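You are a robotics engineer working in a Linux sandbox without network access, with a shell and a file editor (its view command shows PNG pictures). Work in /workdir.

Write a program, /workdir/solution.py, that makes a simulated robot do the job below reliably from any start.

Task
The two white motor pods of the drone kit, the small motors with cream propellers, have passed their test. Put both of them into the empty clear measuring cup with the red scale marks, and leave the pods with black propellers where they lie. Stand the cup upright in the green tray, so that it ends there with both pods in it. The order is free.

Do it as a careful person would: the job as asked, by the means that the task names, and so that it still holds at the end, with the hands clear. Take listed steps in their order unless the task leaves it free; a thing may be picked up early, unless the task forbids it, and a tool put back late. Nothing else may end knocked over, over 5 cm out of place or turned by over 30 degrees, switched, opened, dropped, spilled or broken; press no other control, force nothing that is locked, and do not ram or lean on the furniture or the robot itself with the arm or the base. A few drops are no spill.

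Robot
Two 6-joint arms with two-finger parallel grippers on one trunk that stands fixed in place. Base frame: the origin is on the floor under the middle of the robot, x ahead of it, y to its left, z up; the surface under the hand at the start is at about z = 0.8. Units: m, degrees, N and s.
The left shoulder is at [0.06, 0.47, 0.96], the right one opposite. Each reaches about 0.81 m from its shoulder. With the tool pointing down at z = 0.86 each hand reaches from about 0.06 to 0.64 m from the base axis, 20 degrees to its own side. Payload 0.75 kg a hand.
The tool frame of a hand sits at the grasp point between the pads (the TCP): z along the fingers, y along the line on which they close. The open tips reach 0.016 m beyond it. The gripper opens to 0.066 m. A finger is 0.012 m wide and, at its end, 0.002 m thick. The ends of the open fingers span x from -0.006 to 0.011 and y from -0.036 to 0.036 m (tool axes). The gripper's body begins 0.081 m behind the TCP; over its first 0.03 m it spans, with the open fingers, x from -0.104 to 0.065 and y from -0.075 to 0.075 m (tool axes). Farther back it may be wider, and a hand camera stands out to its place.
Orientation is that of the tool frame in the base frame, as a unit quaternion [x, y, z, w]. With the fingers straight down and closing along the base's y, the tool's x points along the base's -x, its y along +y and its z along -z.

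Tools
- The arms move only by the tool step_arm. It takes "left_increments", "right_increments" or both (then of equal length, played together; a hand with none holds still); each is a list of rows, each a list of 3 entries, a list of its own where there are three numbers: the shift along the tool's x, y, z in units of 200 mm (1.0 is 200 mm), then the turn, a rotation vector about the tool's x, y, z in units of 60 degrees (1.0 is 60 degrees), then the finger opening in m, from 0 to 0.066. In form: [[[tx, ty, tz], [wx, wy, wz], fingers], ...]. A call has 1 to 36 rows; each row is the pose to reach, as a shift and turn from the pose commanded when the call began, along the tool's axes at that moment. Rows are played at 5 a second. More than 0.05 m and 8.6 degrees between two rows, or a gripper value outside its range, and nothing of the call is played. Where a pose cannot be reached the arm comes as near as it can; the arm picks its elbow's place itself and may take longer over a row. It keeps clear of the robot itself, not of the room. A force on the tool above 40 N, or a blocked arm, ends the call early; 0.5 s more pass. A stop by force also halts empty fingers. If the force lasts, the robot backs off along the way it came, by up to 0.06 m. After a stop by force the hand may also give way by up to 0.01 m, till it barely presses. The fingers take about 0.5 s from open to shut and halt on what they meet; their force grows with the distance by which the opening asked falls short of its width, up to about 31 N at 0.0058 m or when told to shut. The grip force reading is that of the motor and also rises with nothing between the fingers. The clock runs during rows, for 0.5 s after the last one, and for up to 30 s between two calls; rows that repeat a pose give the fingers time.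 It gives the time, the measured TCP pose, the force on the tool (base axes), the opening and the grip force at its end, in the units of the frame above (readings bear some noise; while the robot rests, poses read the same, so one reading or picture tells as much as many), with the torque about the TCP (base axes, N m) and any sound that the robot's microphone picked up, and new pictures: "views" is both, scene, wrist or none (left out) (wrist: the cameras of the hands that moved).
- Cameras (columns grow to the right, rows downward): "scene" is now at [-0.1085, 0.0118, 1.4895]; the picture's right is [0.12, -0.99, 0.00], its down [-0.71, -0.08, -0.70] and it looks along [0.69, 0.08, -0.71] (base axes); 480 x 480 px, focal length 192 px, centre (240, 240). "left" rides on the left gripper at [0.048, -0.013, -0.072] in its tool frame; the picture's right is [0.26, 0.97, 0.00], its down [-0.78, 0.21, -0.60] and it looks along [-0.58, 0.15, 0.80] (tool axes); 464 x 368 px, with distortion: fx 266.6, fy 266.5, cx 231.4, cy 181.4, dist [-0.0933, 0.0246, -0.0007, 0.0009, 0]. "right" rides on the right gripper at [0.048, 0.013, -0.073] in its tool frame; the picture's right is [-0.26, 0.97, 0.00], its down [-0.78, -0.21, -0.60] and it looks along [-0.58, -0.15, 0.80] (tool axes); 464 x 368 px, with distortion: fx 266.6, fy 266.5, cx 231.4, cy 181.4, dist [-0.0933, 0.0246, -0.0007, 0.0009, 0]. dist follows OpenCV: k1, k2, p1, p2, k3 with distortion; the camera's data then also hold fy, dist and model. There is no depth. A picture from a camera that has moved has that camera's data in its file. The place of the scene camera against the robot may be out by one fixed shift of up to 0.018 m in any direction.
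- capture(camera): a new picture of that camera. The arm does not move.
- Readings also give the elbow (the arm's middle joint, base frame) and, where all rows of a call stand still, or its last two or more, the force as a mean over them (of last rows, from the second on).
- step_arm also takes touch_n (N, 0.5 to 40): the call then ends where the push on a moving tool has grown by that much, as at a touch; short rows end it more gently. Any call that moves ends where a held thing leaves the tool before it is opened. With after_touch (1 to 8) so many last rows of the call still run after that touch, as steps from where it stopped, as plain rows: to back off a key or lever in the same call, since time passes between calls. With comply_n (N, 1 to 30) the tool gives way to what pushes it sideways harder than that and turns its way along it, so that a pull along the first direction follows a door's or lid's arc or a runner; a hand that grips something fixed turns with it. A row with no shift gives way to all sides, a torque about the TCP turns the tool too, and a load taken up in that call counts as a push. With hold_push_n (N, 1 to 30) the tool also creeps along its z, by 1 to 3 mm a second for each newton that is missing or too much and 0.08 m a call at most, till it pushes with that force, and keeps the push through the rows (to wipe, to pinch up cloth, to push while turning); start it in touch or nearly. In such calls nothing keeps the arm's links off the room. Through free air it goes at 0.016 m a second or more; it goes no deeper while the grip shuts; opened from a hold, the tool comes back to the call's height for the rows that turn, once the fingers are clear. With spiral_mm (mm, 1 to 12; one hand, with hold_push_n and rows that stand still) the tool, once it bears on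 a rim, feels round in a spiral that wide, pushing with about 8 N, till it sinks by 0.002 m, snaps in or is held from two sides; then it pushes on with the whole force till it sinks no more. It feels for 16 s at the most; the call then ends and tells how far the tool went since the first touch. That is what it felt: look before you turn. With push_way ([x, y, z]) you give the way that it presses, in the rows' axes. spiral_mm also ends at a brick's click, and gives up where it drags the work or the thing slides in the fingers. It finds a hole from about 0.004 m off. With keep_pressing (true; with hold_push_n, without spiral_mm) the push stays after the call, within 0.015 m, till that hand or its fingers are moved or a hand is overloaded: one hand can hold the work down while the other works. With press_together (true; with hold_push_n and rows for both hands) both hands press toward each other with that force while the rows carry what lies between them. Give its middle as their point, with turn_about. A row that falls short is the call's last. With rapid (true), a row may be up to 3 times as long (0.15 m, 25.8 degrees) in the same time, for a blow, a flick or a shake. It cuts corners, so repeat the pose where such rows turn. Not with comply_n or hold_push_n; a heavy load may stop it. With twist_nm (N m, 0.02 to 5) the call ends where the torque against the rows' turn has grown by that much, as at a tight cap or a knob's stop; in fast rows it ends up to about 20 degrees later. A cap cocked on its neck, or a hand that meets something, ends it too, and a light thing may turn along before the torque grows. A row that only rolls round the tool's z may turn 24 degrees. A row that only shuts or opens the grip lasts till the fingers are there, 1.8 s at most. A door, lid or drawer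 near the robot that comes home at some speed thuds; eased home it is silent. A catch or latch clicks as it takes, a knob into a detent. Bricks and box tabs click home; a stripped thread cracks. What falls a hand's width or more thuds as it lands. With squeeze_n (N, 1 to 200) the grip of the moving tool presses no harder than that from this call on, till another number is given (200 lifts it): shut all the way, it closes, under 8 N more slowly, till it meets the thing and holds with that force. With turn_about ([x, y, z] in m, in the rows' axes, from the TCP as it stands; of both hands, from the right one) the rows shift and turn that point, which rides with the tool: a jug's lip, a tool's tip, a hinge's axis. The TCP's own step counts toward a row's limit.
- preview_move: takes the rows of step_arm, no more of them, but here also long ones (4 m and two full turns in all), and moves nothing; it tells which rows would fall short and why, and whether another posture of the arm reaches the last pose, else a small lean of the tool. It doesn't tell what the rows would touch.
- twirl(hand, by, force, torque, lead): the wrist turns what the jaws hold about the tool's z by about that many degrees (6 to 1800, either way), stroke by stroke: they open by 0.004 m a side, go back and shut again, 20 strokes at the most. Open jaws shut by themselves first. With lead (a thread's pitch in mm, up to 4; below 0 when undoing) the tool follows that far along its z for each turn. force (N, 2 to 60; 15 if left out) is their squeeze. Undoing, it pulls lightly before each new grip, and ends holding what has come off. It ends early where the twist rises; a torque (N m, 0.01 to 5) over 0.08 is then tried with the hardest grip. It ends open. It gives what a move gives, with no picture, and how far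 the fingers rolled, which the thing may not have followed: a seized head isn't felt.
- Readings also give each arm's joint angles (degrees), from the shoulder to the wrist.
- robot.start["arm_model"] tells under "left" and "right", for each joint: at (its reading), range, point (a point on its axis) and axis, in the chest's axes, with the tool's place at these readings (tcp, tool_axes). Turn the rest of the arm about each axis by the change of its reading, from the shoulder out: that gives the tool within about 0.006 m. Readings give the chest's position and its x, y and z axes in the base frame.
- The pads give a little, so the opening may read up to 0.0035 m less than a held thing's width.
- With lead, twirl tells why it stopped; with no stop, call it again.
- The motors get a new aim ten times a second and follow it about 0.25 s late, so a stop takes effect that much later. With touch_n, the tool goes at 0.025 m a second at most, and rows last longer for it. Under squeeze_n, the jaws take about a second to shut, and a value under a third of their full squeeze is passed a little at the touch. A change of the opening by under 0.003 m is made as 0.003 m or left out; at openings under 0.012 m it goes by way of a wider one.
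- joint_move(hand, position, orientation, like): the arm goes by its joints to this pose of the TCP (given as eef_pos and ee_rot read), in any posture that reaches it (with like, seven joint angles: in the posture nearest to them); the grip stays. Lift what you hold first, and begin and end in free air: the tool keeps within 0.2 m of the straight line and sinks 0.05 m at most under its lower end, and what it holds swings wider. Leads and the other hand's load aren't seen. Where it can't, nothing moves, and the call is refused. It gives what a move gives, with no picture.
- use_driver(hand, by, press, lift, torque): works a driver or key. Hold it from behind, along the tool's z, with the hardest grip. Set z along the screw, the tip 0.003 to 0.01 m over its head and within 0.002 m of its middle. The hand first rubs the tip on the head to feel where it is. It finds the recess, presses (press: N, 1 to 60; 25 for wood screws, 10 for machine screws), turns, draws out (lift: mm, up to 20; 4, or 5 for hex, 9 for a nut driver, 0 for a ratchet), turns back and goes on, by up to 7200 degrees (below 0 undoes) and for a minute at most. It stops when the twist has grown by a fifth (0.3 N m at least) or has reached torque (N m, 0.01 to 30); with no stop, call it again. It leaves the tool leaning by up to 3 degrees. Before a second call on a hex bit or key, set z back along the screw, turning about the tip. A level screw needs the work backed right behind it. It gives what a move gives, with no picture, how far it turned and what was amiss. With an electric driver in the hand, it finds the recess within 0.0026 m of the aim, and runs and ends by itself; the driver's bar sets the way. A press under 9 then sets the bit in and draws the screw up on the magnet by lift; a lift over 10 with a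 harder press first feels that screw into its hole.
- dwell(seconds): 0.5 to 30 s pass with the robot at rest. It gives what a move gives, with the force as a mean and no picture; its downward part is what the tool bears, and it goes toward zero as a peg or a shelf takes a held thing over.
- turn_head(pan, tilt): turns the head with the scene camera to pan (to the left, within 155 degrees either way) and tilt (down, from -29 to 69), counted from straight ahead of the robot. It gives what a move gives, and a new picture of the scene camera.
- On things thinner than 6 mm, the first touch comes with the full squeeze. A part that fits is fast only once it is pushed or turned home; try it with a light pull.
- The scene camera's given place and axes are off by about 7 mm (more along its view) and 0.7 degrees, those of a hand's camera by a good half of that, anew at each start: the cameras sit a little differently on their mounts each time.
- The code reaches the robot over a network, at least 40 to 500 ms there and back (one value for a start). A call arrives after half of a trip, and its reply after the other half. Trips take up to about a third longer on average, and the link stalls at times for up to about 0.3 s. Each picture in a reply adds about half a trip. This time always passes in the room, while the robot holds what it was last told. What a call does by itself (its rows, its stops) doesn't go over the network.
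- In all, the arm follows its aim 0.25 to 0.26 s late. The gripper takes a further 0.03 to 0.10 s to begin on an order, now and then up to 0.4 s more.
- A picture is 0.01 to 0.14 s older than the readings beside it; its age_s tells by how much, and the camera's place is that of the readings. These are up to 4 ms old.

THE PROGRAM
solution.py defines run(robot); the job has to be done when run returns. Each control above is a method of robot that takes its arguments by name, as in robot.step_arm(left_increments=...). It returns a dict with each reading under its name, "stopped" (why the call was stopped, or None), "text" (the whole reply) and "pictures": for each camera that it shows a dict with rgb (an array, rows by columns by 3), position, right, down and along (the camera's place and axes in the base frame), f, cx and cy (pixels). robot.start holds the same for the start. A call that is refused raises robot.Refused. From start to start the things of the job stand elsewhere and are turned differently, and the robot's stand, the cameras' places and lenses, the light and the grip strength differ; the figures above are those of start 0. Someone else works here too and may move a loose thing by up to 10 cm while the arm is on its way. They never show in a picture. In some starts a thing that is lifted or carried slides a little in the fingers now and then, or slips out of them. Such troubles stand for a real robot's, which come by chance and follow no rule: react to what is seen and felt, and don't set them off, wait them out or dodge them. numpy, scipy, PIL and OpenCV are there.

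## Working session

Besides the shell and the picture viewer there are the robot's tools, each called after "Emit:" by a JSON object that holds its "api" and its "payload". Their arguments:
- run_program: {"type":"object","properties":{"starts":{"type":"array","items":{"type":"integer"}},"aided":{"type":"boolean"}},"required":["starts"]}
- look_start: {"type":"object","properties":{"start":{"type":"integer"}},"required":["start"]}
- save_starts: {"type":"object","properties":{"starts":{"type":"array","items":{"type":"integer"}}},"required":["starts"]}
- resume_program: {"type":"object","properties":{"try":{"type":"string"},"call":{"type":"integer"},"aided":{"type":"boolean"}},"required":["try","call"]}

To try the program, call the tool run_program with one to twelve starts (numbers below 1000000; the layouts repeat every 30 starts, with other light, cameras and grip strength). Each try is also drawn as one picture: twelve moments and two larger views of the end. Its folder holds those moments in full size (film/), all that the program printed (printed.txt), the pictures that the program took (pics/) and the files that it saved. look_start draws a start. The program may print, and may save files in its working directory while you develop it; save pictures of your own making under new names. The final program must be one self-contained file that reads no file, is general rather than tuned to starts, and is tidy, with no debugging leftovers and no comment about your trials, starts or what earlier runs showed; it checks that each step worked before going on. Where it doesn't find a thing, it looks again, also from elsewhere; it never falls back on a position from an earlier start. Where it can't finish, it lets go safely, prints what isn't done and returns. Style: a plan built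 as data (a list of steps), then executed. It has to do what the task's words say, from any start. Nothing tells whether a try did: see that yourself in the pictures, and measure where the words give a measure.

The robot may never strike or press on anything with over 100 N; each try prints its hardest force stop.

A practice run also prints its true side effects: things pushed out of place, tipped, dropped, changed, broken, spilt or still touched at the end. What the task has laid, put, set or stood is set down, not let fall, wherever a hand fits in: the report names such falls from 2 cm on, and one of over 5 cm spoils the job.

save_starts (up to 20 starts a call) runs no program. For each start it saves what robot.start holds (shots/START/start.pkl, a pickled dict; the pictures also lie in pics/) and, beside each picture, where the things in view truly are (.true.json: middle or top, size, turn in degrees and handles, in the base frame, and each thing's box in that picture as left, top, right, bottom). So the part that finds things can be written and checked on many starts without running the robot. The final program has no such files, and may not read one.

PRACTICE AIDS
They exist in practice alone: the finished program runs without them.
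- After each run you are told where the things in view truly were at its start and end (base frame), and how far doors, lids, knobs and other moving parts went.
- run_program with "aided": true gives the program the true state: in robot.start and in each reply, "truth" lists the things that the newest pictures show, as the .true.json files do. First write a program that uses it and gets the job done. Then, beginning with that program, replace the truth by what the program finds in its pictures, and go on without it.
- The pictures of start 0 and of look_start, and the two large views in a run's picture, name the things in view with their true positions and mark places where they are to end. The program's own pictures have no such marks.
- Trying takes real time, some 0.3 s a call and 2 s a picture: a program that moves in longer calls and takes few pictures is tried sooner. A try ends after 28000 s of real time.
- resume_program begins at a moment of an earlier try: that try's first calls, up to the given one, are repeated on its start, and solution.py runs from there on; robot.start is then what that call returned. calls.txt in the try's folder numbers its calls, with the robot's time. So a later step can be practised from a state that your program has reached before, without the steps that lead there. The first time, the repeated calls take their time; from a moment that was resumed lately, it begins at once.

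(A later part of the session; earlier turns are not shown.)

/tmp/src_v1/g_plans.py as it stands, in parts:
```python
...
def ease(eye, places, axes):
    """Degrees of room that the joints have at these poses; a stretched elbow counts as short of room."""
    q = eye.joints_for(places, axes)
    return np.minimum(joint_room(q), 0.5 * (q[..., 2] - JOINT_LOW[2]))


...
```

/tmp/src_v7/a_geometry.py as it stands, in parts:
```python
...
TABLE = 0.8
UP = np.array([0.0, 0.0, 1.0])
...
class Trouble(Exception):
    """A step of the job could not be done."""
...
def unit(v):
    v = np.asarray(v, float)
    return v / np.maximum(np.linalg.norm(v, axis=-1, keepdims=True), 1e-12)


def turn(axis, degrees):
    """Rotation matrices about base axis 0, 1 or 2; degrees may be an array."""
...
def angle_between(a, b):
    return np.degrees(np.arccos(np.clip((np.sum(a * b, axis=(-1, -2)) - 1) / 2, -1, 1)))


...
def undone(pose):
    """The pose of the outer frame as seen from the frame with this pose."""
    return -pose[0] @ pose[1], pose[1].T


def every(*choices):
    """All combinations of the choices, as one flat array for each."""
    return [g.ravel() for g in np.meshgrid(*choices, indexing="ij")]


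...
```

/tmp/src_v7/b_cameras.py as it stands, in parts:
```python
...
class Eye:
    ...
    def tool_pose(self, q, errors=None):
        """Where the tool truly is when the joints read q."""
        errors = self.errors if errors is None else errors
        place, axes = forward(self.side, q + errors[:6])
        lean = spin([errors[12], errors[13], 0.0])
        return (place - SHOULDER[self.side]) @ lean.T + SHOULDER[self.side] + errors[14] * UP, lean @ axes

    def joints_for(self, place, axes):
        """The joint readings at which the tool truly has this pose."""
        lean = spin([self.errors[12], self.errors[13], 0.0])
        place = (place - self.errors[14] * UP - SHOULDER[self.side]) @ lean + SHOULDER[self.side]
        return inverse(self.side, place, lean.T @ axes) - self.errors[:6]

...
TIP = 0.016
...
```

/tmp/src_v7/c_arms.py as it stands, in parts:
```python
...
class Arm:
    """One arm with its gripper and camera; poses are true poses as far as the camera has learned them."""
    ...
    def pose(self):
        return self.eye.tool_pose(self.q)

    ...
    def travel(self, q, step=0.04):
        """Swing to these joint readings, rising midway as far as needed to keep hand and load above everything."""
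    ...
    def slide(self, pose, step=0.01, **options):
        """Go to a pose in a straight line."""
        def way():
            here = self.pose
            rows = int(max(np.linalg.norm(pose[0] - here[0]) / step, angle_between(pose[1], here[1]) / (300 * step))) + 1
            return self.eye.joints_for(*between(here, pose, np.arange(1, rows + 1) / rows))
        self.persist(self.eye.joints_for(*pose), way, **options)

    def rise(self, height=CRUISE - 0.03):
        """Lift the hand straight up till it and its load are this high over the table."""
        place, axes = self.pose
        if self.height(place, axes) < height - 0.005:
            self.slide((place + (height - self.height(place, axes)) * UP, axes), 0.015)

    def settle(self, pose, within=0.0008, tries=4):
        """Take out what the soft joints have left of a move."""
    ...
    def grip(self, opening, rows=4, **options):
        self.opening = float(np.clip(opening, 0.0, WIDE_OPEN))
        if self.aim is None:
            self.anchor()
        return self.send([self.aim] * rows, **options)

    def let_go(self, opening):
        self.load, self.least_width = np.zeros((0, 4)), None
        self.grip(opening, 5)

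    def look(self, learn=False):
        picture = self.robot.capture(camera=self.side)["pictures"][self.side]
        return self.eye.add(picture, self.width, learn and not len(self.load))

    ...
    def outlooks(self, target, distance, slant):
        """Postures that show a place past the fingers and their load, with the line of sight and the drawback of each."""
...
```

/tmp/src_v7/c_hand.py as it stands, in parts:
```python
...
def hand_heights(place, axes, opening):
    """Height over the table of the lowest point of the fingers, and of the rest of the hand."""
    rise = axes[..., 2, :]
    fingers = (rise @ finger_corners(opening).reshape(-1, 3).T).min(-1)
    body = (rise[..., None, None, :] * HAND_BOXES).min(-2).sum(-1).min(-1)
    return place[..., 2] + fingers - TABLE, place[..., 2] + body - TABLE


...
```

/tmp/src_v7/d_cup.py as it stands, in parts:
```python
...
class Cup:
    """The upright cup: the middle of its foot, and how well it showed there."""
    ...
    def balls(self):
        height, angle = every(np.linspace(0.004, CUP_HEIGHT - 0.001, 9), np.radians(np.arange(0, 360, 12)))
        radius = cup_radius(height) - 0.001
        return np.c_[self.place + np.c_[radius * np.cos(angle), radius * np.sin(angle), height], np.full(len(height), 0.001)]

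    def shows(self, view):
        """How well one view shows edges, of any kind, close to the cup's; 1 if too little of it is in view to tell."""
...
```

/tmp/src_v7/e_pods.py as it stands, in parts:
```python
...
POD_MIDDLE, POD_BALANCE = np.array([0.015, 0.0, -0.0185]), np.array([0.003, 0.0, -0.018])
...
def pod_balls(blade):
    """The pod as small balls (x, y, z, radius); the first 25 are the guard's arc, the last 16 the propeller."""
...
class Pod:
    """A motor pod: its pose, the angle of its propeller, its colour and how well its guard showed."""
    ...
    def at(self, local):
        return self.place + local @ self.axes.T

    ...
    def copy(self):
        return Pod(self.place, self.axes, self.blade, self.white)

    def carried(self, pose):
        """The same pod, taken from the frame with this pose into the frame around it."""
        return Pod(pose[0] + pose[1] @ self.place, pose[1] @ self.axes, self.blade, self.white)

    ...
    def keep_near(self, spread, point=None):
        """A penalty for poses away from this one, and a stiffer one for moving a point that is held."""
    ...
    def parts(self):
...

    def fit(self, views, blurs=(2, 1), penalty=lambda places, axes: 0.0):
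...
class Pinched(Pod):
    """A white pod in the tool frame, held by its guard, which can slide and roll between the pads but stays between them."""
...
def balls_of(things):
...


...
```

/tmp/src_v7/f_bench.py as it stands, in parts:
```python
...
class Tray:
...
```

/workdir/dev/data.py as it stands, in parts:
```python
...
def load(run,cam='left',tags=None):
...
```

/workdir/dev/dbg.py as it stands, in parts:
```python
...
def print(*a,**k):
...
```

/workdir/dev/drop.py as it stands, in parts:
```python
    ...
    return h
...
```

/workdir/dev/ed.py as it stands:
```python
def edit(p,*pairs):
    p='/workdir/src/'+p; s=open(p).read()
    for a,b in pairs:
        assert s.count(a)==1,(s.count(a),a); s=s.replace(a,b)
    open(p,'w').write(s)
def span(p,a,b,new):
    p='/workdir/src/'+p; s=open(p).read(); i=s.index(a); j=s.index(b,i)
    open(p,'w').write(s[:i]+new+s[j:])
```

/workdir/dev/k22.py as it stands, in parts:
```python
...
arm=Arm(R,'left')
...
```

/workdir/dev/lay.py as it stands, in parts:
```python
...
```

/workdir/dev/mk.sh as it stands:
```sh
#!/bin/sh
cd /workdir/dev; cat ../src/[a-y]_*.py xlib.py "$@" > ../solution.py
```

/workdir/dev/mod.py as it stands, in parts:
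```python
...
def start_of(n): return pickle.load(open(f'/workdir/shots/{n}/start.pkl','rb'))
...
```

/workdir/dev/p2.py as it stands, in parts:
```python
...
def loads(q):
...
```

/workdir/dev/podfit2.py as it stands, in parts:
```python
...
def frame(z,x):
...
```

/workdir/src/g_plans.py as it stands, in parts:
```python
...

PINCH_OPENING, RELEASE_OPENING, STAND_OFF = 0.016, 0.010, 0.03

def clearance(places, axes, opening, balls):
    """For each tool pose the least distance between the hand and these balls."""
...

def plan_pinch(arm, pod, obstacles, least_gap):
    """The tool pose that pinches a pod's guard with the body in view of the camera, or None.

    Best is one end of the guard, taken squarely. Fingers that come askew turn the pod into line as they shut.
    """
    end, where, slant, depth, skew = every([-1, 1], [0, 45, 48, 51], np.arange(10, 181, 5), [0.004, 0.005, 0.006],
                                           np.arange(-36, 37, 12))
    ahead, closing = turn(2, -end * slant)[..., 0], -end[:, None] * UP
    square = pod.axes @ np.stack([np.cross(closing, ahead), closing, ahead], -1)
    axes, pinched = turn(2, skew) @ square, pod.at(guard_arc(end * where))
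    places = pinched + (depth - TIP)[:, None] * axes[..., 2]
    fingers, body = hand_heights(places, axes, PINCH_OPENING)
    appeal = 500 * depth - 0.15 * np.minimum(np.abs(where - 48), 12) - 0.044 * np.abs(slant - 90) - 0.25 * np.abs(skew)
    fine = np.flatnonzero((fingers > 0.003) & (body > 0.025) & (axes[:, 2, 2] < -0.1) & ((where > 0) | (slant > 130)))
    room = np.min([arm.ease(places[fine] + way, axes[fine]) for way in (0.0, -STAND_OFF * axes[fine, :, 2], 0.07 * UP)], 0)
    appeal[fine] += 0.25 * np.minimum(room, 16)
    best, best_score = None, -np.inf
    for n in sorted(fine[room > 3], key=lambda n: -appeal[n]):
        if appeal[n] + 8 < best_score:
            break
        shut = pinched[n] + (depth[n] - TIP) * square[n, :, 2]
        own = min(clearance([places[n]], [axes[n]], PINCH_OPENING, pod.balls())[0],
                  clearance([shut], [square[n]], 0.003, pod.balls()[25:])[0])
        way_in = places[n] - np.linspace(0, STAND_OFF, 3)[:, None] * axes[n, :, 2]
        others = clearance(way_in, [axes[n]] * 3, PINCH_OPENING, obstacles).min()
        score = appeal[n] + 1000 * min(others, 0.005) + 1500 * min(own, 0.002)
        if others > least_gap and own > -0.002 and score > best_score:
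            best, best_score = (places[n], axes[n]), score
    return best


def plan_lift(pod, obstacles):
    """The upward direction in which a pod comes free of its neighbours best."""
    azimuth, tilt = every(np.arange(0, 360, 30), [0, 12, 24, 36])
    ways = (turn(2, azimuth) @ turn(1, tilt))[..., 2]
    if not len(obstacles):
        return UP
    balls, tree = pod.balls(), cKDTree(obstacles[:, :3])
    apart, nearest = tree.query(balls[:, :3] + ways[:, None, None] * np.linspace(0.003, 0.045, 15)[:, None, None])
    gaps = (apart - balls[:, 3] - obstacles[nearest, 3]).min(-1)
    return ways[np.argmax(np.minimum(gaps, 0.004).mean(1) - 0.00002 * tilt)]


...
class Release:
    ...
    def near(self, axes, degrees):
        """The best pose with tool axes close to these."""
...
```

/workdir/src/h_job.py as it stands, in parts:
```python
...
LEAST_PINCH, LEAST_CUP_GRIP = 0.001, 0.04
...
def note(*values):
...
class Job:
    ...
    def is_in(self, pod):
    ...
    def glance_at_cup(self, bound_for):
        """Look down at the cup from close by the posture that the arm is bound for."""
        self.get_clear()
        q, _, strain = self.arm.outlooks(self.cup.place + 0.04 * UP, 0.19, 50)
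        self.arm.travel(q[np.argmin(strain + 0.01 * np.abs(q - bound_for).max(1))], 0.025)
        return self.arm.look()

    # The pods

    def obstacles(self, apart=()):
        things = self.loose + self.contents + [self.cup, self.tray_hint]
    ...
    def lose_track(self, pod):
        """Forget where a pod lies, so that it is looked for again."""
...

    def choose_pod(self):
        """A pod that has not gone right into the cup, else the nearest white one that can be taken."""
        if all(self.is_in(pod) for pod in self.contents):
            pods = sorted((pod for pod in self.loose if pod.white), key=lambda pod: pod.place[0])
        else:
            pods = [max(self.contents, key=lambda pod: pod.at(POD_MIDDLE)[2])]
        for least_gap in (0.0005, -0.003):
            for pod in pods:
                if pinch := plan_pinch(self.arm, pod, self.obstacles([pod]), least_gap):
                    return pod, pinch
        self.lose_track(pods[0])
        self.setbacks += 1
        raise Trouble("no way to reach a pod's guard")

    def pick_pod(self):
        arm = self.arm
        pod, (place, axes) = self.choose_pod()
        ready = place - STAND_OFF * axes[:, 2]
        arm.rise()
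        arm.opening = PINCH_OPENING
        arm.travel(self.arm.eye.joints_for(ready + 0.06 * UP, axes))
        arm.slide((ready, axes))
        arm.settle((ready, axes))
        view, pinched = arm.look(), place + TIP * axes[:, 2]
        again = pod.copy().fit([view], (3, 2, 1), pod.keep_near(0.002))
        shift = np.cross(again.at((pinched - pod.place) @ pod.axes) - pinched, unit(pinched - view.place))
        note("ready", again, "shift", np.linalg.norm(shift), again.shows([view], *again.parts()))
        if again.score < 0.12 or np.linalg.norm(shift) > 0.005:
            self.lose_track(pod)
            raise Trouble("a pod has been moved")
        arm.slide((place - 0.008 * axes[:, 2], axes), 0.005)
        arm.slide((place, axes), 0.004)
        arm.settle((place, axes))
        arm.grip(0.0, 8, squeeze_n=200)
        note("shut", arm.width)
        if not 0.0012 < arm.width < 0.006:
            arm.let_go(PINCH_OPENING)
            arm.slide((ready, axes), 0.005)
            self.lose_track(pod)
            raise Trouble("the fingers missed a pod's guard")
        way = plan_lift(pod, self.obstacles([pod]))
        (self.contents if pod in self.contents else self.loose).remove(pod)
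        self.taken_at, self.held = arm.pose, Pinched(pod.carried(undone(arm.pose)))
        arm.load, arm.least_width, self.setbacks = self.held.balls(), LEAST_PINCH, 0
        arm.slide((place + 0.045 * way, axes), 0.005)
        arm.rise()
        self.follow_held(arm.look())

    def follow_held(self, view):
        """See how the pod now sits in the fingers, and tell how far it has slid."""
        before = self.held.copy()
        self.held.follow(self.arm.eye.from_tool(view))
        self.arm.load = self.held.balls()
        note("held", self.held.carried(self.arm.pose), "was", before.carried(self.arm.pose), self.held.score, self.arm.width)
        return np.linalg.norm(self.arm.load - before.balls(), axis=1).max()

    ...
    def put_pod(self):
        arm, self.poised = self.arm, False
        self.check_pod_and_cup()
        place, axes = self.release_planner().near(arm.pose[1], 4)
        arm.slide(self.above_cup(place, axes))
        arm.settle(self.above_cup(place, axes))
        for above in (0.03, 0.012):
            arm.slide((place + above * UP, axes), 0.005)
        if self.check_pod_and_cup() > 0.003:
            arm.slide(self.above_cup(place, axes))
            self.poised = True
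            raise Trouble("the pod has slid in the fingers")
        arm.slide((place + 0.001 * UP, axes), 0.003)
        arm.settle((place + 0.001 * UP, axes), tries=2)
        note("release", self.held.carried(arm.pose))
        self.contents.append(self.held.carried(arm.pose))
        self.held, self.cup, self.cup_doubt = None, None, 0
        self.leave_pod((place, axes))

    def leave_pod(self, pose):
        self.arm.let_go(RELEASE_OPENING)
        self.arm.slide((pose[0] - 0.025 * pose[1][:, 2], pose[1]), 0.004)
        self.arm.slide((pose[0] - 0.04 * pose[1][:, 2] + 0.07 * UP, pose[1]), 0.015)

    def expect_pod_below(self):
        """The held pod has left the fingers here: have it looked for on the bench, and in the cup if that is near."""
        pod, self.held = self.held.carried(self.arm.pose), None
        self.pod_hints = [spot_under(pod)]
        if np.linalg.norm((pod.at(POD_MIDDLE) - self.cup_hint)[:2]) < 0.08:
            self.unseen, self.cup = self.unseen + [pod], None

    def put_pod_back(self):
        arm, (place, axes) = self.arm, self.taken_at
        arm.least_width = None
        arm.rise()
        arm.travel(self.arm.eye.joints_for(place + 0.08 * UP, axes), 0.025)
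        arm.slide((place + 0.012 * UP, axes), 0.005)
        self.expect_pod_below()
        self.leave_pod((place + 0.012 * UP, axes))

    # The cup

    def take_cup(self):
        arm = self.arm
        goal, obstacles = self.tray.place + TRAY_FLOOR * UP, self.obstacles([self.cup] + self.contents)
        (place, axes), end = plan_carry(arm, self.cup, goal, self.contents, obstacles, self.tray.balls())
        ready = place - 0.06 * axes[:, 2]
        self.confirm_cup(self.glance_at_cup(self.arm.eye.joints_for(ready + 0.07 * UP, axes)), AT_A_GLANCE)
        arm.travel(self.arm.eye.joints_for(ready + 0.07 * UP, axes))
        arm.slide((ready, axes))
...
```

```bash
cd /workdir/dev; grep -E "FAULT|PRINT|<W" ../runs/033_start67/out.txt | grep -v -E "held|ready" | cut -c1-130 | sed -n 5,22p; echo; for r in 60 61 68; do echo == $r; grep -E "FAULT|PRINT|<W|pods at" ../runs/033_start$r/out.txt | grep -v -E "held|ready|release" | sed -E 's/ com \[[^]]*\]//; s/  +/ /g' | cut -c1-120 | tail -n +4; done
```

```text
      <W hub [ 0.2888 -0.1389  0.8027] z [-0.53 -0.02 -0.85] b 66 s 0.56>
FAULT 21 [0.3339, -0.0875, 0.9821] 0.0
PRINT Trying to bring it over the cup: the fingers have closed further.
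      <W hub [ 0.3758 -0.1017  0.8869] z [-0.03 -0.    1.  ] b -68 s 0.53 mid [-0.  8. 65.] com [12.  9. 66.] up [-0.03 -0.    1. 
      <W hub [ 0.3758 -0.1017  0.8868] z [-0.03 -0.    1.  ] b -68 s 0.52 mid [ 1.  8. 65.] com [13.  9. 66.] up [-0.03 -0.    1. 
PRINT Trying to pick up the other white pod: no way to reach a pod's guard.
      <W hub [ 0.2887 -0.1389  0.8024] z [-0.53 -0.02 -0.85] b 66 s 0.52>
PRINT Trying to pick up the other white pod: no way to reach a pod's guard.
      <W hub [ 0.3584 -0.0934  0.8872] z [-0.05 -0.01  1.  ] b -68 s 0.53 mid [-16.  16.  65.] com [-4. 17. 66.] up [-0.05 -0.01  
      <W hub [ 0.3584 -0.0932  0.8872] z [-0.05 -0.02  1.  ] b -70 s 0.53 mid [ 1.  8. 65.] com [13.  9. 66.] up [-0.05 -0.01  1. 
      <W hub [ 0.2723 -0.132   0.8024] z [-0.53 -0.01 -0.85] b 66 s 0.53>
PRINT Trying to pick up the other white pod: no way to reach a pod's guard.
      <W hub [ 0.2722 -0.132   0.8023] z [-0.53 -0.01 -0.85] b 64 s 0.54>
PRINT Trying to pick up the other white pod: no way to reach a pod's guard.
      <W hub [ 0.3757 -0.1017  0.8868] z [-0.04  0.    1.  ] b -68 s 0.50 mid [18. -0. 65.] com [30.  1. 66.] up [-0.04  0.    1. 
      <W hub [ 0.3757 -0.1017  0.8867] z [-0.03 -0.    1.  ] b -68 s 0.50 mid [ 1.  8. 65.] com [13.  9. 66.] up [-0.03  0.    1. 
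      <W hub [ 0.2889 -0.1388  0.8024] z [-0.53 -0.02 -0.85] b 66 s 0.54>
PRINT Trying to pick up the other white pod: no way to reach a pod's guard.

== 60
 <W hub [0.65 0.2041 0.8035] z [-0.04 0.99 -0.1 ] b 54 s 0.35>
 <W hub [0.5957 0.1395 0.8201] z [0.75 0.5 0.44] b -32 s 0.32>
FAULT 17 [0.4582, -0.0064, 1.0326] 0.0
PRINT Trying to bring it over the cup: the fingers have closed further.
165 t441 pods at [ 0.4817 -0.0368 0.82 ] 
 <W hub [ 0.491 -0.1246 0.8043] z [ 0.38 -0.92 -0.1 ] b -50 s 0.45>
PRINT Trying to put it into the cup: the cup may have been moved.
 <W hub [ 0.3408 -0.0982 0.8855] z [ 0.11 -0.04 0.99] b 60 s 0.36 mid [-7. -1. 65.] up [ 0.06 -0.1 0.99]>
 <W hub [ 0.3408 -0.0982 0.8855] z [ 0.1 -0.04 0.99] b 60 s 0.36 mid [-7. -1. 65.] up [ 0.06 -0.09 0.99]>
PRINT Trying to pick up the other white pod: no way to reach a pod's guard.
237 t627 pods at [ 0.4933 -0.1049 0.82 ] 
 <W hub [ 0.4911 -0.1245 0.8042] z [ 0.38 -0.92 -0.1 ] b -50 s 0.45>
PRINT Trying to pick up the other white pod: no way to reach a pod's guard.
 <W hub [ 0.3206 -0.1068 0.8856] z [ 0.1 -0.06 0.99] b 60 s 0.45 mid [-28. -10. 65.] up [ 0.05 -0.11 0.99]>
 <W hub [ 0.3206 -0.1069 0.8856] z [ 0.11 -0.06 0.99] b 60 s 0.45 mid [-7. -1. 65.] up [ 0.05 -0.11 0.99]>
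289 t760 pods at [ 0.4934 -0.1048 0.82 ] 
 <W hub [ 0.4702 -0.1357 0.804 ] z [ 0.36 -0.93 -0.1 ] b -50 s 0.51>
FAULT 28 [0.2769, -0.1046, 0.9575] 0.0
PRINT Trying to put it into the cup as well: the fingers have closed further.
 <W hub [ 0.3247 -0.1048 0.882 ] z [ 0.13 -0.25 0.96] b 76 s 0.39 mid [-5. 7. 61.] up [ 0.01 -0.28 0.96]>
 <W hub [ 0.3247 -0.1048 0.8819] z [ 0.14 -0.24 0.96] b 76 s 0.39 mid [-6. 7. 61.] up [ 0.02 -0.28 0.96]>
 <W hub [ 0.3189 -0.1175 0.8875] z [ 0.5 -0.19 0.85] b -56 s 0.47 mid [-11. 11. 75.] up [0.43 0.32 0.85]>
PRINT Both white pods are in the cup, and the cup stands in the tray.
== 61
176 t420 pods at [0.666 0.086 0.82 ] 
 <W hub [0.6321 0.0665 0.8212] z [0.77 0.47 0.43] b -34 s 0.50>
 <W hub [0.6883 0.1291 0.8046] z [-0.01 0.99 -0.1 ] b 54 s 0.41>
FAULT 29 [0.2753, -0.107, 0.96] 0.0
PRINT Trying to bring it over the cup: the fingers have closed further.
 <W hub [ 0.3178 -0.1017 0.8854] z [-0.14 -0.05 0.99] b -46 s 0.64 mid [ 5. -3. 63.] up [-0.1 0.1 0.99]>
FAULT 13 [0.4328, -0.0784, 1.0242] 0.0
PRINT Trying to bring that one over the cup: the fingers have closed further.
250 t599 pods at [ 0.4494 -0.1083 0.82 ] []
264 t635 pods at [ 0.4494 -0.1083 0.82 ] []
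PRINT Trying to find both white pods: a white pod is not to be seen.
 <W hub [ 0.3179 -0.1017 0.8853] z [-0.13 -0.05 0.99] b -46 s 0.63 mid [ 5. -3. 63.] up [-0.1 0.1 0.99]>
308 t741 pods at [0.6 0.39 0.82] []
320 t774 pods at [0.6 0.39 0.82] []
336 t821 pods at [ 0.34 -0.26 0.82] 
 <W hub [ 0.3276 -0.2464 0.805 ] z [-0.96 -0.25 -0.09] b 56 s 0.61>
PRINT Trying to pick up the other white pod: no way to reach a pod's guard.
 <W hub [ 0.3193 -0.0918 0.8851] z [-0.14 -0.07 0.99] b -46 s 0.42 mid [ 6. -3. 62.] up [-0.12 0.1 0.99]>
390 t952 pods at [ 0.3421 -0.2327 0.82 ] 
 <W hub [ 0.332 -0.2362 0.8046] z [-0.96 -0.27 -0.08] b 54 s 0.50>
FAULT 16 [0.3359, -0.1903, 0.9735] 0.0
PRINT Trying to bring that one over the cup: the fingers have closed further.
418 t1020 pods at [ 0.3673 -0.1698 0.82 ] 
 <W hub [ 0.32 -0.2088 0.8044] z [-0.98 0.17 -0.08] b -46 s 0.48>
 <W hub [ 0.3165 -0.0856 0.8845] z [-0.17 -0.09 0.98] b -68 s 0.37 mid [ 7. -2. 62.] up [-0.11 0.16 0.98]>
 <W hub [ 0.3194 -0.0924 0.8861] z [0.11 0.43 0.9 ] b -62 s 0.34 mid [ -5. -11. 71.] up [0.33 0.29 0.9 ]>
PRINT Both white pods are in the cup, and the cup stands in the tray.
== 68
FAULT 28 [0.3123, -0.0149, 0.9689] 0.0
PRINT Trying to bring it over the cup: the fingers have closed further.
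 <W hub [ 0.3426 -0.0367 0.8856] z [-0.14 0.03 0.99] b -22 s 0.42 mid [ 2. -5. 63.] up [-0.11 0.1 0.99]>
FAULT 12 [0.51, 0.0899, 1.0146] 0.0
PRINT Trying to bring that one over the cup: the fingers have closed further.
177 t402 pods at [0.5427 0.0662 0.82 ] 
 <W hub [0.5012 0.1225 0.8058] z [-0.29 0.96 -0. ] b -64 s 0.50>
PRINT Trying to bring that one over the cup: the pod does not show in the fingers.
215 t492 pods at [0.5025 0.1022 0.82 ] 
 <W hub [0.5036 0.1226 0.8059] z [-0.28 0.96 0. ] b -76 s 0.50>
FAULT 15 [0.3338, -0.0127, 0.9786] 0.0
PRINT Trying to bring that one over the cup: the fingers have closed further.
 <W hub [ 0.3427 -0.0364 0.8859] z [-0.15 0.03 0.99] b -22 s 0.39 mid [ 2. -5. 63.] up [-0.12 0.09 0.99]>
 <W hub [ 0.3426 -0.0364 0.8859] z [-0.15 0.03 0.99] b -22 s 0.42 mid [ 2. -5. 63.] up [-0.12 0.09 0.99]>
 <W hub [ 0.3426 -0.0363 0.8861] z [-0.15 0.03 0.99] b -22 s 0.44 mid [ 2. -5. 63.] up [-0.12 0.09 0.99]>
280 t662 pods at [ 0.3763 -0.0311 0.82 ] []
292 t690 pods at [ 0.3763 -0.0311 0.82 ] []
305 t725 pods at [ 0.3299 -0.0393 0.82 ] []
318 t757 pods at [ 0.3299 -0.0393 0.82 ] []
PRINT Trying to find both white pods: a white pod is not to be seen.
 <W hub [ 0.3427 -0.0365 0.8856] z [-0.15 0.03 0.99] b -22 s 0.41 mid [ 2. -5. 63.] up [-0.12 0.1 0.99]>
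 <W hub [ 0.3427 -0.0365 0.8857] z [-0.15 0.03 0.99] b -22 s 0.43 mid [ 2. -5. 63.] up [-0.12 0.1 0.99]>
 <W hub [ 0.3426 -0.0365 0.8858] z [-0.15 0.03 0.99] b -22 s 0.44 mid [ 2. -5. 63.] up [-0.12 0.09 0.99]>
381 t919 pods at [ 0.3299 -0.0393 0.82 ] []
394 t950 pods at [ 0.3299 -0.0393 0.82 ] []
407 t986 pods at [0.552 0.46 0.82 ] []
419 t1015 pods at [0.552 0.46 0.82 ] []
434 t1053 pods at [ 0.518 -0.068 0.82 ] 
 <W hub [ 0.5067 -0.0723 0.8042] z [-1. -0.07 -0.06] b 50 s 0.47>
PRINT Trying to bring that one over the cup: the cup may have been moved.
 <W hub [ 0.3429 -0.0365 0.886 ] z [-0.15 0.04 0.99] b -22 s 0.47 mid [ 3. -5. 63.] up [-0.12 0.1 0.99]>
 <W hub [ 0.3218 -0.0597 0.893 ] z [-0.15 -0.25 0.96] b 52 s 0.46 mid [ 1. -3. 77.] up [ 0.29 -0.01 0.96]>
 <W hub [ 0.3426 -0.0361 0.8862] z [-0.17 0.02 0.99] b -26 s 0.27 mid [ 3. -4. 63.] up [-0.14 0.1 0.99]>
 <W hub [ 0.3218 -0.0597 0.893 ] z [-0.15 -0.25 0.96] b 52 s 0.46 mid [ 1. -3. 77.] up [ 0.29 -0.01 0.96]>
 <W hub [ 0.3426 -0.0361 0.8861] z [-0.17 0.02 0.99] b -26 s 0.27 mid [ 2. -4. 63.] up [-0.14 0.1 0.99]>
PRINT Both white pods are in the cup, and the cup stands in the tray.
```

```bash
cd /workdir/dev; python - <<'E'
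from ed import *
edit('g_plans.py',
("PINCH_OPENING, RELEASE_OPENING, STAND_OFF = 0.016, 0.010, 0.03","PINCH_OPENING, RELEASE_OPENING, BODY_OPENING, STAND_OFF = 0.016, 0.010, 0.024, 0.03"),
("""def plan_pinch(arm, pod, obstacles, least_gap):""",
'''def grasp_clearance(place, axes, opening, width, balls):
    """The least distance between the hand and these balls while it comes in open and shuts to this width."""
    way_in = place - np.linspace(0, STAND_OFF, 3)[:, None] * axes[:, 2]
    shutting = [clearance([place], [axes], gap, balls)[0] for gap in np.arange(width, opening, 0.005)]
    return min(*shutting, clearance(way_in, [axes] * 3, opening, balls).min())


def grasp_room(arm, places, axes):
    """Joint room for coming in to these tool poses and lifting from them."""
    return np.min([arm.ease(places + way, axes) for way in (0.0, -STAND_OFF * axes[..., 2], 0.07 * UP)], 0)


def plan_pinch(arm, pod, obstacles, least_gap):'''),
("    room = np.min([arm.ease(places[fine] + way, axes[fine]) for way in (0.0, -STAND_OFF * axes[fine, :, 2], 0.07 * UP)], 0)\n",
 "    room = grasp_room(arm, places[fine], axes[fine])\n"),
("""        way_in = places[n] - np.linspace(0, STAND_OFF, 3)[:, None] * axes[n, :, 2]
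        others = clearance(way_in, [axes[n]] * 3, PINCH_OPENING, obstacles).min()
""","""        others = grasp_clearance(places[n], axes[n], PINCH_OPENING, 0.003, obstacles)
"""),
("""def plan_lift(pod, obstacles):""",
'''def plan_turn_over(arm, pod, obstacles):
    """Tool poses that take a pod by its body and lay it down close by with its guard on top, or None."""
    around, slant, roll = every(np.arange(135, 226, 15), np.arange(10, 91, 10), [0, 180])
    axes = pod.axes @ turn(2, around) @ turn(1, slant) @ turn(2, roll)
    places = pod.at(-0.032 * UP) + (0.005 - TIP) * axes[..., 2]
    fingers, body = hand_heights(places, axes, BODY_OPENING)
    room = np.where((fingers > 0.003) & (body > 0.025), grasp_room(arm, places, axes), -90)
    others = np.r_[obstacles, pod.balls()[pod_balls(0)[:, 3] < 0.003]]
    x, y, yaw = every(*[np.arange(-0.12, 0.13, 0.04)] * 2, np.arange(0, 360, 15))
    spots, lying = np.c_[pod.place[:2] + np.c_[x, y], TABLE + 0.012 + 0 * x], turn(2, yaw) @ turn(1, -90)
    apart = np.linalg.norm(spots[:, None] - obstacles[:, :3], axis=-1).min(1, initial=1.0)
    for n in sorted(np.flatnonzero(room > 3), key=lambda n: abs(around[n] - 180) + abs(slant[n] - 50) - 3 * min(room[n], 12)):
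        if grasp_clearance(places[n], axes[n], BODY_OPENING, 0.011, others) > 0.001:
            ends = spots + lying @ ((places[n] - pod.place) @ pod.axes), lying @ pod.axes.T @ axes[n]
            fingers, body = hand_heights(*ends, BODY_OPENING)
            end_room = np.where((fingers > 0.003) & (body > 0.025) & (apart > 0.045), grasp_room(arm, *ends), -90)
            for m in sorted(np.flatnonzero(end_room > 6), key=lambda m: 100 * np.hypot(x[m], y[m]) - min(end_room[m], 20)):
                if grasp_clearance(ends[0][m], ends[1][m], BODY_OPENING, 0.011, obstacles) > 0.008:
                    return (places[n], axes[n]), (ends[0][m], ends[1][m])
    return None


def plan_lift(pod, obstacles):'''),
)
span('h_job.py',"    def choose_pod(self):","    def follow_held(self, view):",
'''    def pick_pod(self):
        """Take a pod that has not gone right into the cup, else the nearest white one that can be taken."""
        if all(self.is_in(pod) for pod in self.contents):
            pods = sorted((pod for pod in self.loose if pod.white), key=lambda pod: pod.place[0])
        else:
            pods = [max(self.contents, key=lambda pod: pod.at(POD_MIDDLE)[2])]
        for least_gap in (0.0005, -0.003):
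            for pod in pods:
                if pose := plan_pinch(self.arm, pod, self.obstacles([pod]), least_gap):
                    return self.pinch_pod(pod, pose)
        self.setbacks += 1
        for pod in pods:
            if poses := plan_turn_over(self.arm, pod, self.obstacles([pod])):
                return self.turn_pod_over(pod, *poses)
        self.lose_track(pods[0])
        raise Trouble("no way to take hold of a pod")

    def take_pod(self, pod, pose, opening, squeeze, widths):
        """Shut the fingers on a pod, check that they hold it and lift it; gives the pod in the tool frame."""
        arm, (place, axes) = self.arm, pose
        ready = place - STAND_OFF * axes[:, 2]
        arm.rise()
        arm.opening = opening
        arm.travel(arm.eye.joints_for(ready + 0.06 * UP, axes))
        arm.slide((ready, axes))
        arm.settle((ready, axes))
        view, tips = arm.look(), place + TIP * axes[:, 2]
        again = pod.copy().fit([view], (3, 2, 1), pod.keep_near(0.002))
        shift = np.cross(again.at((tips - pod.place) @ pod.axes) - tips, unit(tips - view.place))
        note("ready", again, "shift", np.linalg.norm(shift), again.shows([view], *again.parts()))
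        if again.score < 0.12 or np.linalg.norm(shift) > 0.005:
            self.lose_track(pod)
            raise Trouble("a pod has been moved")
        arm.slide((place - 0.008 * axes[:, 2], axes), 0.005)
        arm.slide(pose, 0.004)
        arm.settle(pose)
        arm.grip(0.0, 8, squeeze_n=squeeze)
        note("shut", arm.width)
        if not widths[0] < arm.width < widths[1]:
            arm.let_go(opening)
            arm.slide((ready, axes), 0.005)
            self.lose_track(pod)
            raise Trouble("the fingers missed a pod")
        (self.contents if pod in self.contents else self.loose).remove(pod)
        self.taken_at = arm.pose
        return pod.carried(undone(arm.pose))

    def lift_pod(self, pod):
        place, axes = self.taken_at
        self.arm.load = pod.balls()
        self.arm.slide((place + 0.045 * plan_lift(pod.carried(self.taken_at), self.obstacles()), axes), 0.005)
        self.arm.rise()

    def pinch_pod(self, pod, pose):
        pod = self.take_pod(pod, pose, PINCH_OPENING, 200, (0.0012, 0.006))
        self.held, self.arm.least_width, self.setbacks = Pinched(pod), LEAST_PINCH, 0
        self.lift_pod(pod)
        self.follow_held(self.arm.look())

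    def turn_pod_over(self, pod, start, end):
        pod = self.take_pod(pod, start, BODY_OPENING, 12, (0.005, 0.014))
        self.lift_pod(pod)
        self.lay_pod_down(pod, end, BODY_OPENING)

''')
edit('h_job.py',
('''"""Shut the fingers on a pod, check that they hold it and lift it; gives the pod in the tool frame."""''','''"""Shut the fingers on a pod and check that they hold it; gives the pod in the tool frame."""'''),
("""        self.leave_pod((place, axes))

    def leave_pod(self, pose):
        self.arm.let_go(RELEASE_OPENING)
""","""        self.leave_pod((place, axes), RELEASE_OPENING)

    def leave_pod(self, pose, opening):
        self.arm.let_go(opening)
"""),
("""    def expect_pod_below(self):
        \"\"\"The held pod has left the fingers here: have it looked for on the bench, and in the cup if that is near.\"\"\"
        pod, self.held = self.held.carried(self.arm.pose), None
""","""    def expect_below(self, pod):
        \"\"\"This pod, given in the tool frame, leaves the fingers: look for it on the bench, and in the cup if that is near.\"\"\"
        pod, self.held = pod.carried(self.arm.pose), None
"""),
("""                self.expect_pod_below()
                arm.let_go""","""                self.expect_below(self.held)
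                arm.let_go"""),
("""        q, _, strain = self.arm.outlooks(self.cup.place + 0.04 * UP, 0.19, 50)
        self.arm.travel(q[np.argmin(strain + 0.01 * np.abs(q - bound_for).max(1))], 0.025)
""","""        q, _, strain = self.arm.outlooks(self.cup.place + 0.04 * UP, 0.19, 50)
        if self.held is not None:
            places, axes = self.arm.eye.tool_pose(q)
            aside = np.linalg.norm((places + axes @ self.held.at(POD_BALANCE) - self.cup.place)[:, :2], axis=1)
            strain = strain + 15 * np.maximum(0.07 - aside, 0)
        self.arm.travel(q[np.argmin(strain + 0.01 * np.abs(q - bound_for).max(1))], 0.025)
"""),
('''"""Look down at the cup from close by the posture that the arm is bound for."""''','''"""Look down at the cup from close by the posture that the arm is bound for, without holding a pod high over it."""'''),
)
span('h_job.py',"    def put_pod_back(self):","    # The cup\n",
'''    def lay_pod_down(self, pod, pose, opening):
        self.arm.least_width = None
        self.arm.rise()
        self.arm.travel(self.arm.eye.joints_for(pose[0] + 0.07 * UP, pose[1]), 0.025)
        self.arm.slide(pose, 0.005)
        self.expect_below(pod)
        self.leave_pod(pose, opening)

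    def put_pod_back(self):
        self.lay_pod_down(self.held, (self.taken_at[0] + 0.012 * UP, self.taken_at[1]), RELEASE_OPENING)

''')
E
cat k22.py | head -30; cat rp.py
```

```text
from mod import *
import lay,mod
class R: start=start_of(0)
arm=Arm(R,'left')
N=pickle.load(open('../runs/020_start37/eye.pkl','rb'))['notes']; pods0=[v[2] for n,v in N if v[0]=='pods at' and v[2]][0]
b0=np.array(lay.layout(7)[3]['centre']); VAR=eval(sys.argv[2])
for n in eval(sys.argv[1]):
    c,t,W,b=lay.layout(n)
    if t is None: continue
    sh=np.array(b['centre'])-b0 if b else np.zeros(3); sh[2]=0
    pods=[Pod(p['place']+sh,p['axes'],p['blade'],p['white']) for p in pods0]; W=sorted((p for p in pods if p.white),key=lambda p:p.place[0])
    held=[]
    for i,p in enumerate(W):
        pin=plan_pinch(arm,p,balls_of([q for q in pods if q not in W[:i+1]]),.0005) or plan_pinch(arm,p,balls_of([q for q in pods if q not in W[:i+1]]),-.003)
        held.append(Pinched(p.carried(undone(pin))))
    pl=np.r_[t['centre'][:2],.803]; cup=Cup(pl,1); ob=Tray(np.r_[t['centre'][:2],.8],t['yaw'],1).balls(); B=bearing('left',pl); s='%2d d%.2f'%(n,np.linalg.norm((pl-SHOULDER['left'])[:2]))
    yawof=lambda p:(np.degrees(np.arctan2(p.axes[1,0],p.axes[0,0]))-B+180)%360-180
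    for mod.LATER,mod.LW,mod.LT in VAR:
        P,T=Release(arm,held[0],cup,[],ob).anywhere(True); p=held[0].carried((P,T)); z1=(p.at(POD_MIDDLE)-pl)[2]*1000
        x=unit(p.axes[:,0]*[1,1,0]); z=unit(UP-.1*x); x=unit(x-z*(x@z)); A=np.array([x,np.cross(z,x),z]).T; p=Pod(pl+np.array([0,0,.082])-.0125*x*[1,1,0],A,p.blade,True)
        e1=arm.eye.joints_for(P,T)[2]; P,T=Release(arm,held[1],cup,[p],ob).anywhere(False); p2=held[1].carried((P,T))
        s+=' | y%4.0f z%.0f e%3.0f r%4.0f z%.0f e%3.0f'%(yawof(p),z1,e1,yawof(p2)-yawof(p),(p2.at(POD_MIDDLE)-pl)[2]*1000,arm.eye.joints_for(P,T)[2])
    print(s,flush=True)
from mod import *
import os,lay
def replay(run,cal=(3,8,16),fresh=False):
    f=f'/tmp/rp_{run}.pkl'
    if os.path.exists(f) and not fresh:
        E=pickle.load(open(f,'rb')); return E
    L=pickle.load(open(f'../runs/{run}/log.pkl','rb')); n=int(run.split('start')[1])
    st=pickle.load(open(f'../runs/{run}/start.pkl','rb')) if os.path.exists(f'../runs/{run}/start.pkl') else start_of(n)
    E=Eye('left',st); w=.066
    for e in L:
        w=e[1].get('left_grip_width',w)
        if e[0]=='capture':
            v=E.add(e[1]["pictures"]["left"],w,True); v.truth=e[1].get('truth')
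            if len(E.views)-1 in cal: E.calibrate()
    E.calibrate(); pickle.dump(E,open(f,'wb')); return E
def views_of(run):
    """All left views of a full run, by call number, with the run's last calibration."""
    f=f'/tmp/vw_{run}.pkl'
    if os.path.exists(f): return pickle.load(open(f,'rb'))
    L=pickle.load(open(f'../runs/{run}/log.pkl','rb')); st=pickle.load(open(f'../runs/{run}/start.pkl','rb')); E=Eye('left',st); w=.066; V={}
    saved=pickle.load(open(f'../runs/{run}/eye.pkl','rb')) if os.path.exists(f'../runs/{run}/eye.pkl') else None
    if saved: E.errors=saved['errors']
    for i,e in enumerate(L):
        w=e[1].get('left_grip_width',w)
        if e[0]=='capture' and 'left' in e[1]['pictures']:
            p=e[1]['pictures']['left']; learn=not saved and w>.064 and p['along'][2]<-.5 and len(E.keys)<45
            v=V[i+1]=E.add(p,w,learn=learn); v.truth=e[1].get('truth')
            if learn and len(E.keys) in (4,9,20): E.calibrate()
            if saved and i+1 in saved['poses']: v.place,v.axes=saved['poses'][i+1]
    if not saved: E.calibrate()
    E.pairs=E.keys=[]
    for v in V.values(): v.marks=None
    pickle.dump((E,V),open(f,'wb')); return E,V
def span(V,a,b): return [v for k,v in V.items() if a<=k<=b]
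```

```bash
cd /workdir/dev; cat > k23.py <<'E'
from mod import *
import lay,mod,glob
old={}
for f in sorted(glob.glob('/tmp/src_v7/[a-g]_*.py')): exec(open(f).read(),old)
class R: start=start_of(0)
arm=Arm(R,'left')
for run in sorted(glob.glob('../runs/03[123]_start*')):
    E=pickle.load(open(run+'/eye.pkl','rb')); N=E['notes']; arm.eye.errors=E['errors']
    P=[v[2] for n,v in N if v[0]=='pods at' and v[2]][0]
    pods=[Pod(p['place'],p['axes'],p['blade'],p['white']) for p in P]; W=sorted((p for p in pods if p.white),key=lambda p:p.place[0]); s=run[8:]
    for i,p in enumerate(W):
        ob=balls_of([q for q in pods if q not in W[:i+1]]); t=time.time()
        a=plan_pinch(arm,p,ob,.0005); t=time.time()-t; b=old['plan_pinch'](arm,p,ob,.0005)
        s+=' | %s %s'%(a is not None,b is not None)
        if a and b: s+=' d%.1f a%.0f gap %.1f %.1f t%.1f'%(1000*np.linalg.norm(a[0]-b[0]),angle_between(a[1],b[1]),1000*grasp_clearance(*a,.016,.003,ob),1000*grasp_clearance(*b,.016,.003,ob),t)
    print(s,flush=True)
E
python k23.py
cat > k24.py <<'E'
from mod import *
class R: start=start_of(0)
for run,lim in (('033_start67',-.8),('033_start62',-.8),('033_start66',-.6)):
    E=pickle.load(open(f'../runs/{run}/eye.pkl','rb')); N=E['notes']
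    for n,v in N:
        if v[0]=='cup': cup=Cup(v[1],1)
        if v[0]=='tray': tray=Tray(v[1],v[2],1)
        P=[p for p in v[-1] if p['axes'][2,2]<lim] if v[0] in('pods at','contents') else []
        if P: break
    p=P[0]; pod=Pod(p['place'],p['axes'],p['blade'],True); print(run,pod.place,pod.axes[2],cup.place)
    for side in ('left','right'):
        arm=Arm(R,side); t=time.time(); ob=balls_of([cup,tray]); r=plan_turn_over(arm,pod,ob)
        print('  ',side,'%.1f'%(time.time()-t),plan_pinch(arm,pod,ob,-.003) is not None,plan_pinch(arm,pod,ob,.0005) is not None,r and [(x[0].round(3),x[1][:,2].round(2),arm.eye.joints_for(*x).round()) for x in r])
E
python k24.py
```

```text
031_start70 | True True d0.0 a0 gap 33.7 33.7 t0.1 | True True d0.0 a0 gap 6.3 6.3 t0.1
031_start72 | True True d0.0 a0 gap 33.9 33.9 t0.1 | True True d0.0 a0 gap 6.0 6.0 t0.1
031_start73 | True True d0.0 a0 gap 33.6 33.6 t0.1 | True True d0.0 a0 gap 6.5 6.5 t0.1
031_start74 | True True d0.0 a0 gap 33.9 33.9 t0.1 | True True d0.0 a0 gap 6.5 6.5 t0.1
031_start75 | True True d0.0 a0 gap 32.5 32.5 t0.1 | True True d0.0 a0 gap 6.2 6.2 t0.1
031_start76 | True True d0.0 a0 gap 35.2 35.2 t0.1 | True True d0.0 a0 gap 4.8 4.8 t0.1
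031_start88 | True True d0.0 a0 gap 33.4 33.4 t0.1 | True True d0.0 a0 gap 6.3 6.3 t0.1
032_start63 | True True d0.0 a0 gap 33.3 33.3 t0.1 | True True d0.0 a0 gap 6.1 6.1 t0.1
032_start64 | True True d0.0 a0 gap 34.0 34.0 t0.1 | True True d0.0 a0 gap 4.6 4.6 t0.1
032_start69 | True True d0.0 a0 gap 49.2 49.2 t0.1 | True True d0.0 a0 gap 6.6 6.6 t0.1
032_start71 | True True d0.0 a0 gap 34.3 34.3 t0.1 | True True d0.0 a0 gap 5.7 5.7 t0.1
032_start75 | True True d0.0 a0 gap 33.5 33.5 t0.1 | True True d0.0 a0 gap 6.4 6.4 t0.1
032_start85 | True True d0.0 a0 gap 34.0 34.0 t0.1 | True True d0.0 a0 gap 6.2 6.2 t0.1
032_start88 | True True d0.0 a0 gap 34.3 34.3 t0.1 | True True d0.0 a0 gap 5.9 5.9 t0.1
033_start60 | True True d0.0 a0 gap 32.2 32.2 t0.1 | True True d0.0 a0 gap 6.5 6.5 t0.1
033_start61 | True True d0.0 a0 gap 33.5 33.5 t0.1 | True True d0.0 a0 gap 4.5 4.5 t0.1
033_start62 | True True d0.0 a0 gap 33.1 33.1 t0.1 | True True d0.0 a0 gap 6.2 6.2 t0.1
033_start65 | True True d0.0 a0 gap 34.8 34.8 t0.1 | True True d0.0 a0 gap 5.9 5.9 t0.1
033_start66 | True True d0.0 a0 gap 32.9 32.9 t0.1 | True True d0.0 a0 gap 6.5 6.5 t0.1
033_start67 | True True d0.0 a0 gap 31.9 31.9 t0.1 | True True d0.0 a0 gap 6.2 6.2 t0.1
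033_start68 | True True d0.0 a0 gap 33.3 33.3 t0.1 | True True d0.0 a0 gap 6.7 6.7 t0.1
033_start67 [ 0.2888 -0.1389  0.8027] [ 0.448  -0.2829 -0.8481] [ 0.3618 -0.1112  0.803 ]
   left 0.1 False False None
   right 0.7 False False None
033_start62 [ 0.3572 -0.0352  0.8015] [ 0.1012  0.0087 -0.9948] [ 0.2462 -0.1176  0.803 ]
   left 0.1 False False [(array([ 0.359, -0.031,  0.841]), array([-0.37, -0.59, -0.72]), array([46., 49., 67., 50., 63., 80.])), (array([ 0.377, -0.001,  0.82 ]), array([-0.32, -0.56, -0.77]), array([  43.,   48.,   71.,   46.,   60., -100.]))]
   right 1.3 False False None
033_start66 [0.3515 0.0194 0.8613] [ 0.763   0.0261 -0.6459] [0.3562 0.0264 0.803 ]
   left 0.2 True True None
   right 0.1 True True None
```

```bash
cd /workdir/dev; cat >> k24.py <<'E'
    arm=Arm(R,'left'); pin=plan_pinch(arm,pod,ob,.0005)
    if pin: print('pinch tip',(pin[0]+TIP*pin[1][:,2]-cup.place).round(3),'z',pin[1][:,2].round(2),'y',pin[1][:,1].round(2),grasp_clearance(*pin,.016,.003,ob))
    print('axes',pod.axes.round(2).T.tolist(),'blade',pod.blade)
    for side in ('left','right'):
        arm=Arm(R,side)
        around, slant, roll = every(np.arange(0, 360, 15), np.arange(10, 91, 10), [0, 180])
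        axes = pod.axes @ turn(2, around) @ turn(1, slant) @ turn(2, roll)
        places = pod.at(-0.032 * UP) + (0.005 - TIP) * axes[..., 2]
        fingers, body = hand_heights(places, axes, BODY_OPENING)
        room = np.where((fingers > 0.003) & (body > 0.025), grasp_room(arm, places, axes), -90)
        own=pod.balls()[pod_balls(0)[:, 3] < 0.003]
        ok=[(around[n],slant[n],roll[n],round(room[n]),round(1000*grasp_clearance(places[n],axes[n],.024,.011,own),1),round(1000*grasp_clearance(places[n],axes[n],.024,.011,ob),1)) for n in np.flatnonzero(room>3)]
        good=[tuple(map(float,o)) for o in ok if min(o[4:])>1]
        print(side,len(ok),len(good),sorted(good,key=lambda o:abs(o[0]-180))[:6])
E
python k24.py | grep -v "^   "
```

```text
033_start67 [ 0.2888 -0.1389  0.8027] [ 0.448  -0.2829 -0.8481] [ 0.3618 -0.1112  0.803 ]
axes [[-0.74, 0.5, 0.45], [0.41, 0.87, -0.28], [-0.53, -0.02, -0.85]] blade 66.0
left 21 0 []
right 152 13 [(150.0, 40.0, 0.0, 45.0, 5.1, 2.2), (150.0, 40.0, 180.0, 45.0, 5.1, 2.2), (150.0, 50.0, 0.0, 40.0, 4.9, 1.6), (150.0, 50.0, 180.0, 40.0, 4.9, 1.6), (135.0, 30.0, 0.0, 25.0, 6.6, 1.3), (135.0, 30.0, 180.0, 45.0, 6.6, 1.3)]
033_start62 [ 0.3572 -0.0352  0.8015] [ 0.1012  0.0087 -0.9948] [ 0.2462 -0.1176  0.803 ]
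axes [[0.54, 0.84, 0.1], [0.84, -0.54, 0.01], [0.06, 0.08, -0.99]] blade 64.0
left 87 80 [(180.0, 10.0, 0.0, 8.0, 6.9, 46.5), (180.0, 10.0, 180.0, 8.0, 6.9, 46.5), (180.0, 20.0, 0.0, 15.0, 6.2, 46.5), (180.0, 20.0, 180.0, 15.0, 6.2, 46.5), (180.0, 30.0, 0.0, 20.0, 5.8, 46.8), (180.0, 30.0, 180.0, 20.0, 5.8, 46.8)]
right 155 136 [(180.0, 10.0, 0.0, 22.0, 6.9, 46.5), (180.0, 20.0, 0.0, 11.0, 6.2, 46.5), (165.0, 10.0, 0.0, 22.0, 7.1, 43.6), (165.0, 10.0, 180.0, 7.0, 7.1, 43.6), (165.0, 20.0, 0.0, 12.0, 6.2, 43.6), (165.0, 20.0, 180.0, 7.0, 6.2, 43.6)]
033_start66 [0.3515 0.0194 0.8613] [ 0.763   0.0261 -0.6459] [0.3562 0.0264 0.803 ]
pinch tip [-0.019 -0.023  0.081] z [ 0.78 -0.18 -0.6 ] y [0.6  0.47 0.65] 0.0005335957668677425
axes [[-0.49, -0.42, 0.76], [-0.63, 0.78, 0.03], [-0.6, -0.47, -0.65]] blade 34.0
left 161 0 []
right 49 0 []
```

```bash
cd /workdir/dev; python - <<'E'
from ed import *
edit('g_plans.py',
("""    spots, lying = np.c_[pod.place[:2] + np.c_[x, y], TABLE + 0.012 + 0 * x], turn(2, yaw) @ turn(1, -90)
""","""    spots = np.c_[pod.place[:2] + np.c_[x, y], TABLE + 0.012 + 0 * x]
"""),
("""            ends = spots + lying""","""            lying = turn(2, yaw) @ turn(1, -90) @ turn(2, 180 - around[n])
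            ends = spots + lying"""),
)
E
python k24.py | grep "^   "; ./mk.sh dbg.py drop.py
```

```text
   left 0.1 False False None
   right 0.1 False False [(array([ 0.302, -0.138,  0.84 ]), array([ 0.31, -0.02, -0.95]), array([  62.,   19.,  112.,  -24.,   44., -103.])), (array([ 0.249, -0.178,  0.82 ]), array([ 0.  ,  0.64, -0.77]), array([  41.,   11.,  142.,   95.,   29., -137.]))]
   left 0.1 False False [(array([ 0.359, -0.031,  0.841]), array([-0.37, -0.59, -0.72]), array([46., 49., 67., 50., 63., 80.])), (array([ 0.377, -0.001,  0.82 ]), array([-0.32, -0.56, -0.77]), array([  43.,   48.,   71.,   46.,   60., -100.]))]
   right 1.3 False False None
   left 0.2 True True None
   right 0.1 True True None
```

```bash
cd /workdir/dev; grep -n -B1 -A3 FAULT ../runs/033_start67/out.txt | cut -c1-100 | head -6; cat > resume.py <<'E'
_run2=run
def run(robot):
    st=pickle.load(open('/workdir/dev/resume_start.pkl','rb')); now=dict(robot.dwell(seconds=.5)); now.pop('pictures',None); st.update(now)
    class R:
        start=st
        def __getattr__(s,n): return getattr(robot,n)
    _run2(R())
E
cat > mkres.sh <<'E'
#!/bin/sh
# mkres.sh RUN : build for resuming RUN (start data are embedded)
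cd /workdir/dev; python - "$1" <<'P'
import pickle,sys,base64,numpy as np
st=pickle.load(open(f'../runs/{sys.argv[1]}/start.pkl','rb'))
for p in st['pictures'].values(): p['rgb']=p['rgb'][:2,:2]
open('res_tmp.py','w').write(open('resume.py').read().replace("pickle.load(open('/workdir/dev/resume_start.pkl','rb'))","pickle.loads(__import__('base64').b64decode(%r))"%base64.b64encode(pickle.dumps(st)).decode()))
P
./mk.sh dbg.py res_tmp.py
E
chmod +x mkres.sh; ./mkres.sh 033_start62; sed -n 226,229p ../runs/033_start62/calls.txt | cut -c1-100
```

```text
45-SOUND 153 heard thud
46:FAULT 20 [0.3426, -0.0989, 0.9638] 0.0
47-PRINT Trying to bring it over the cup: the fingers have closed further.
48-154 t366 held <W hub [ 0.3445 -0.136   0.9401] z [-0.26  0.64 -0.72] b -32 s 0.00 mid [ -1. -28. 
49-      hub err(tool) [ 78.6 108.4  62. ] axis err [ 13.9   0.4 -35.5] q [ 70.  34.  71. -37.  39. 
--
226 600.2 s capture
227 603.3 s step_arm
228 603.6 s capture
229 615.7 s step_arm
```

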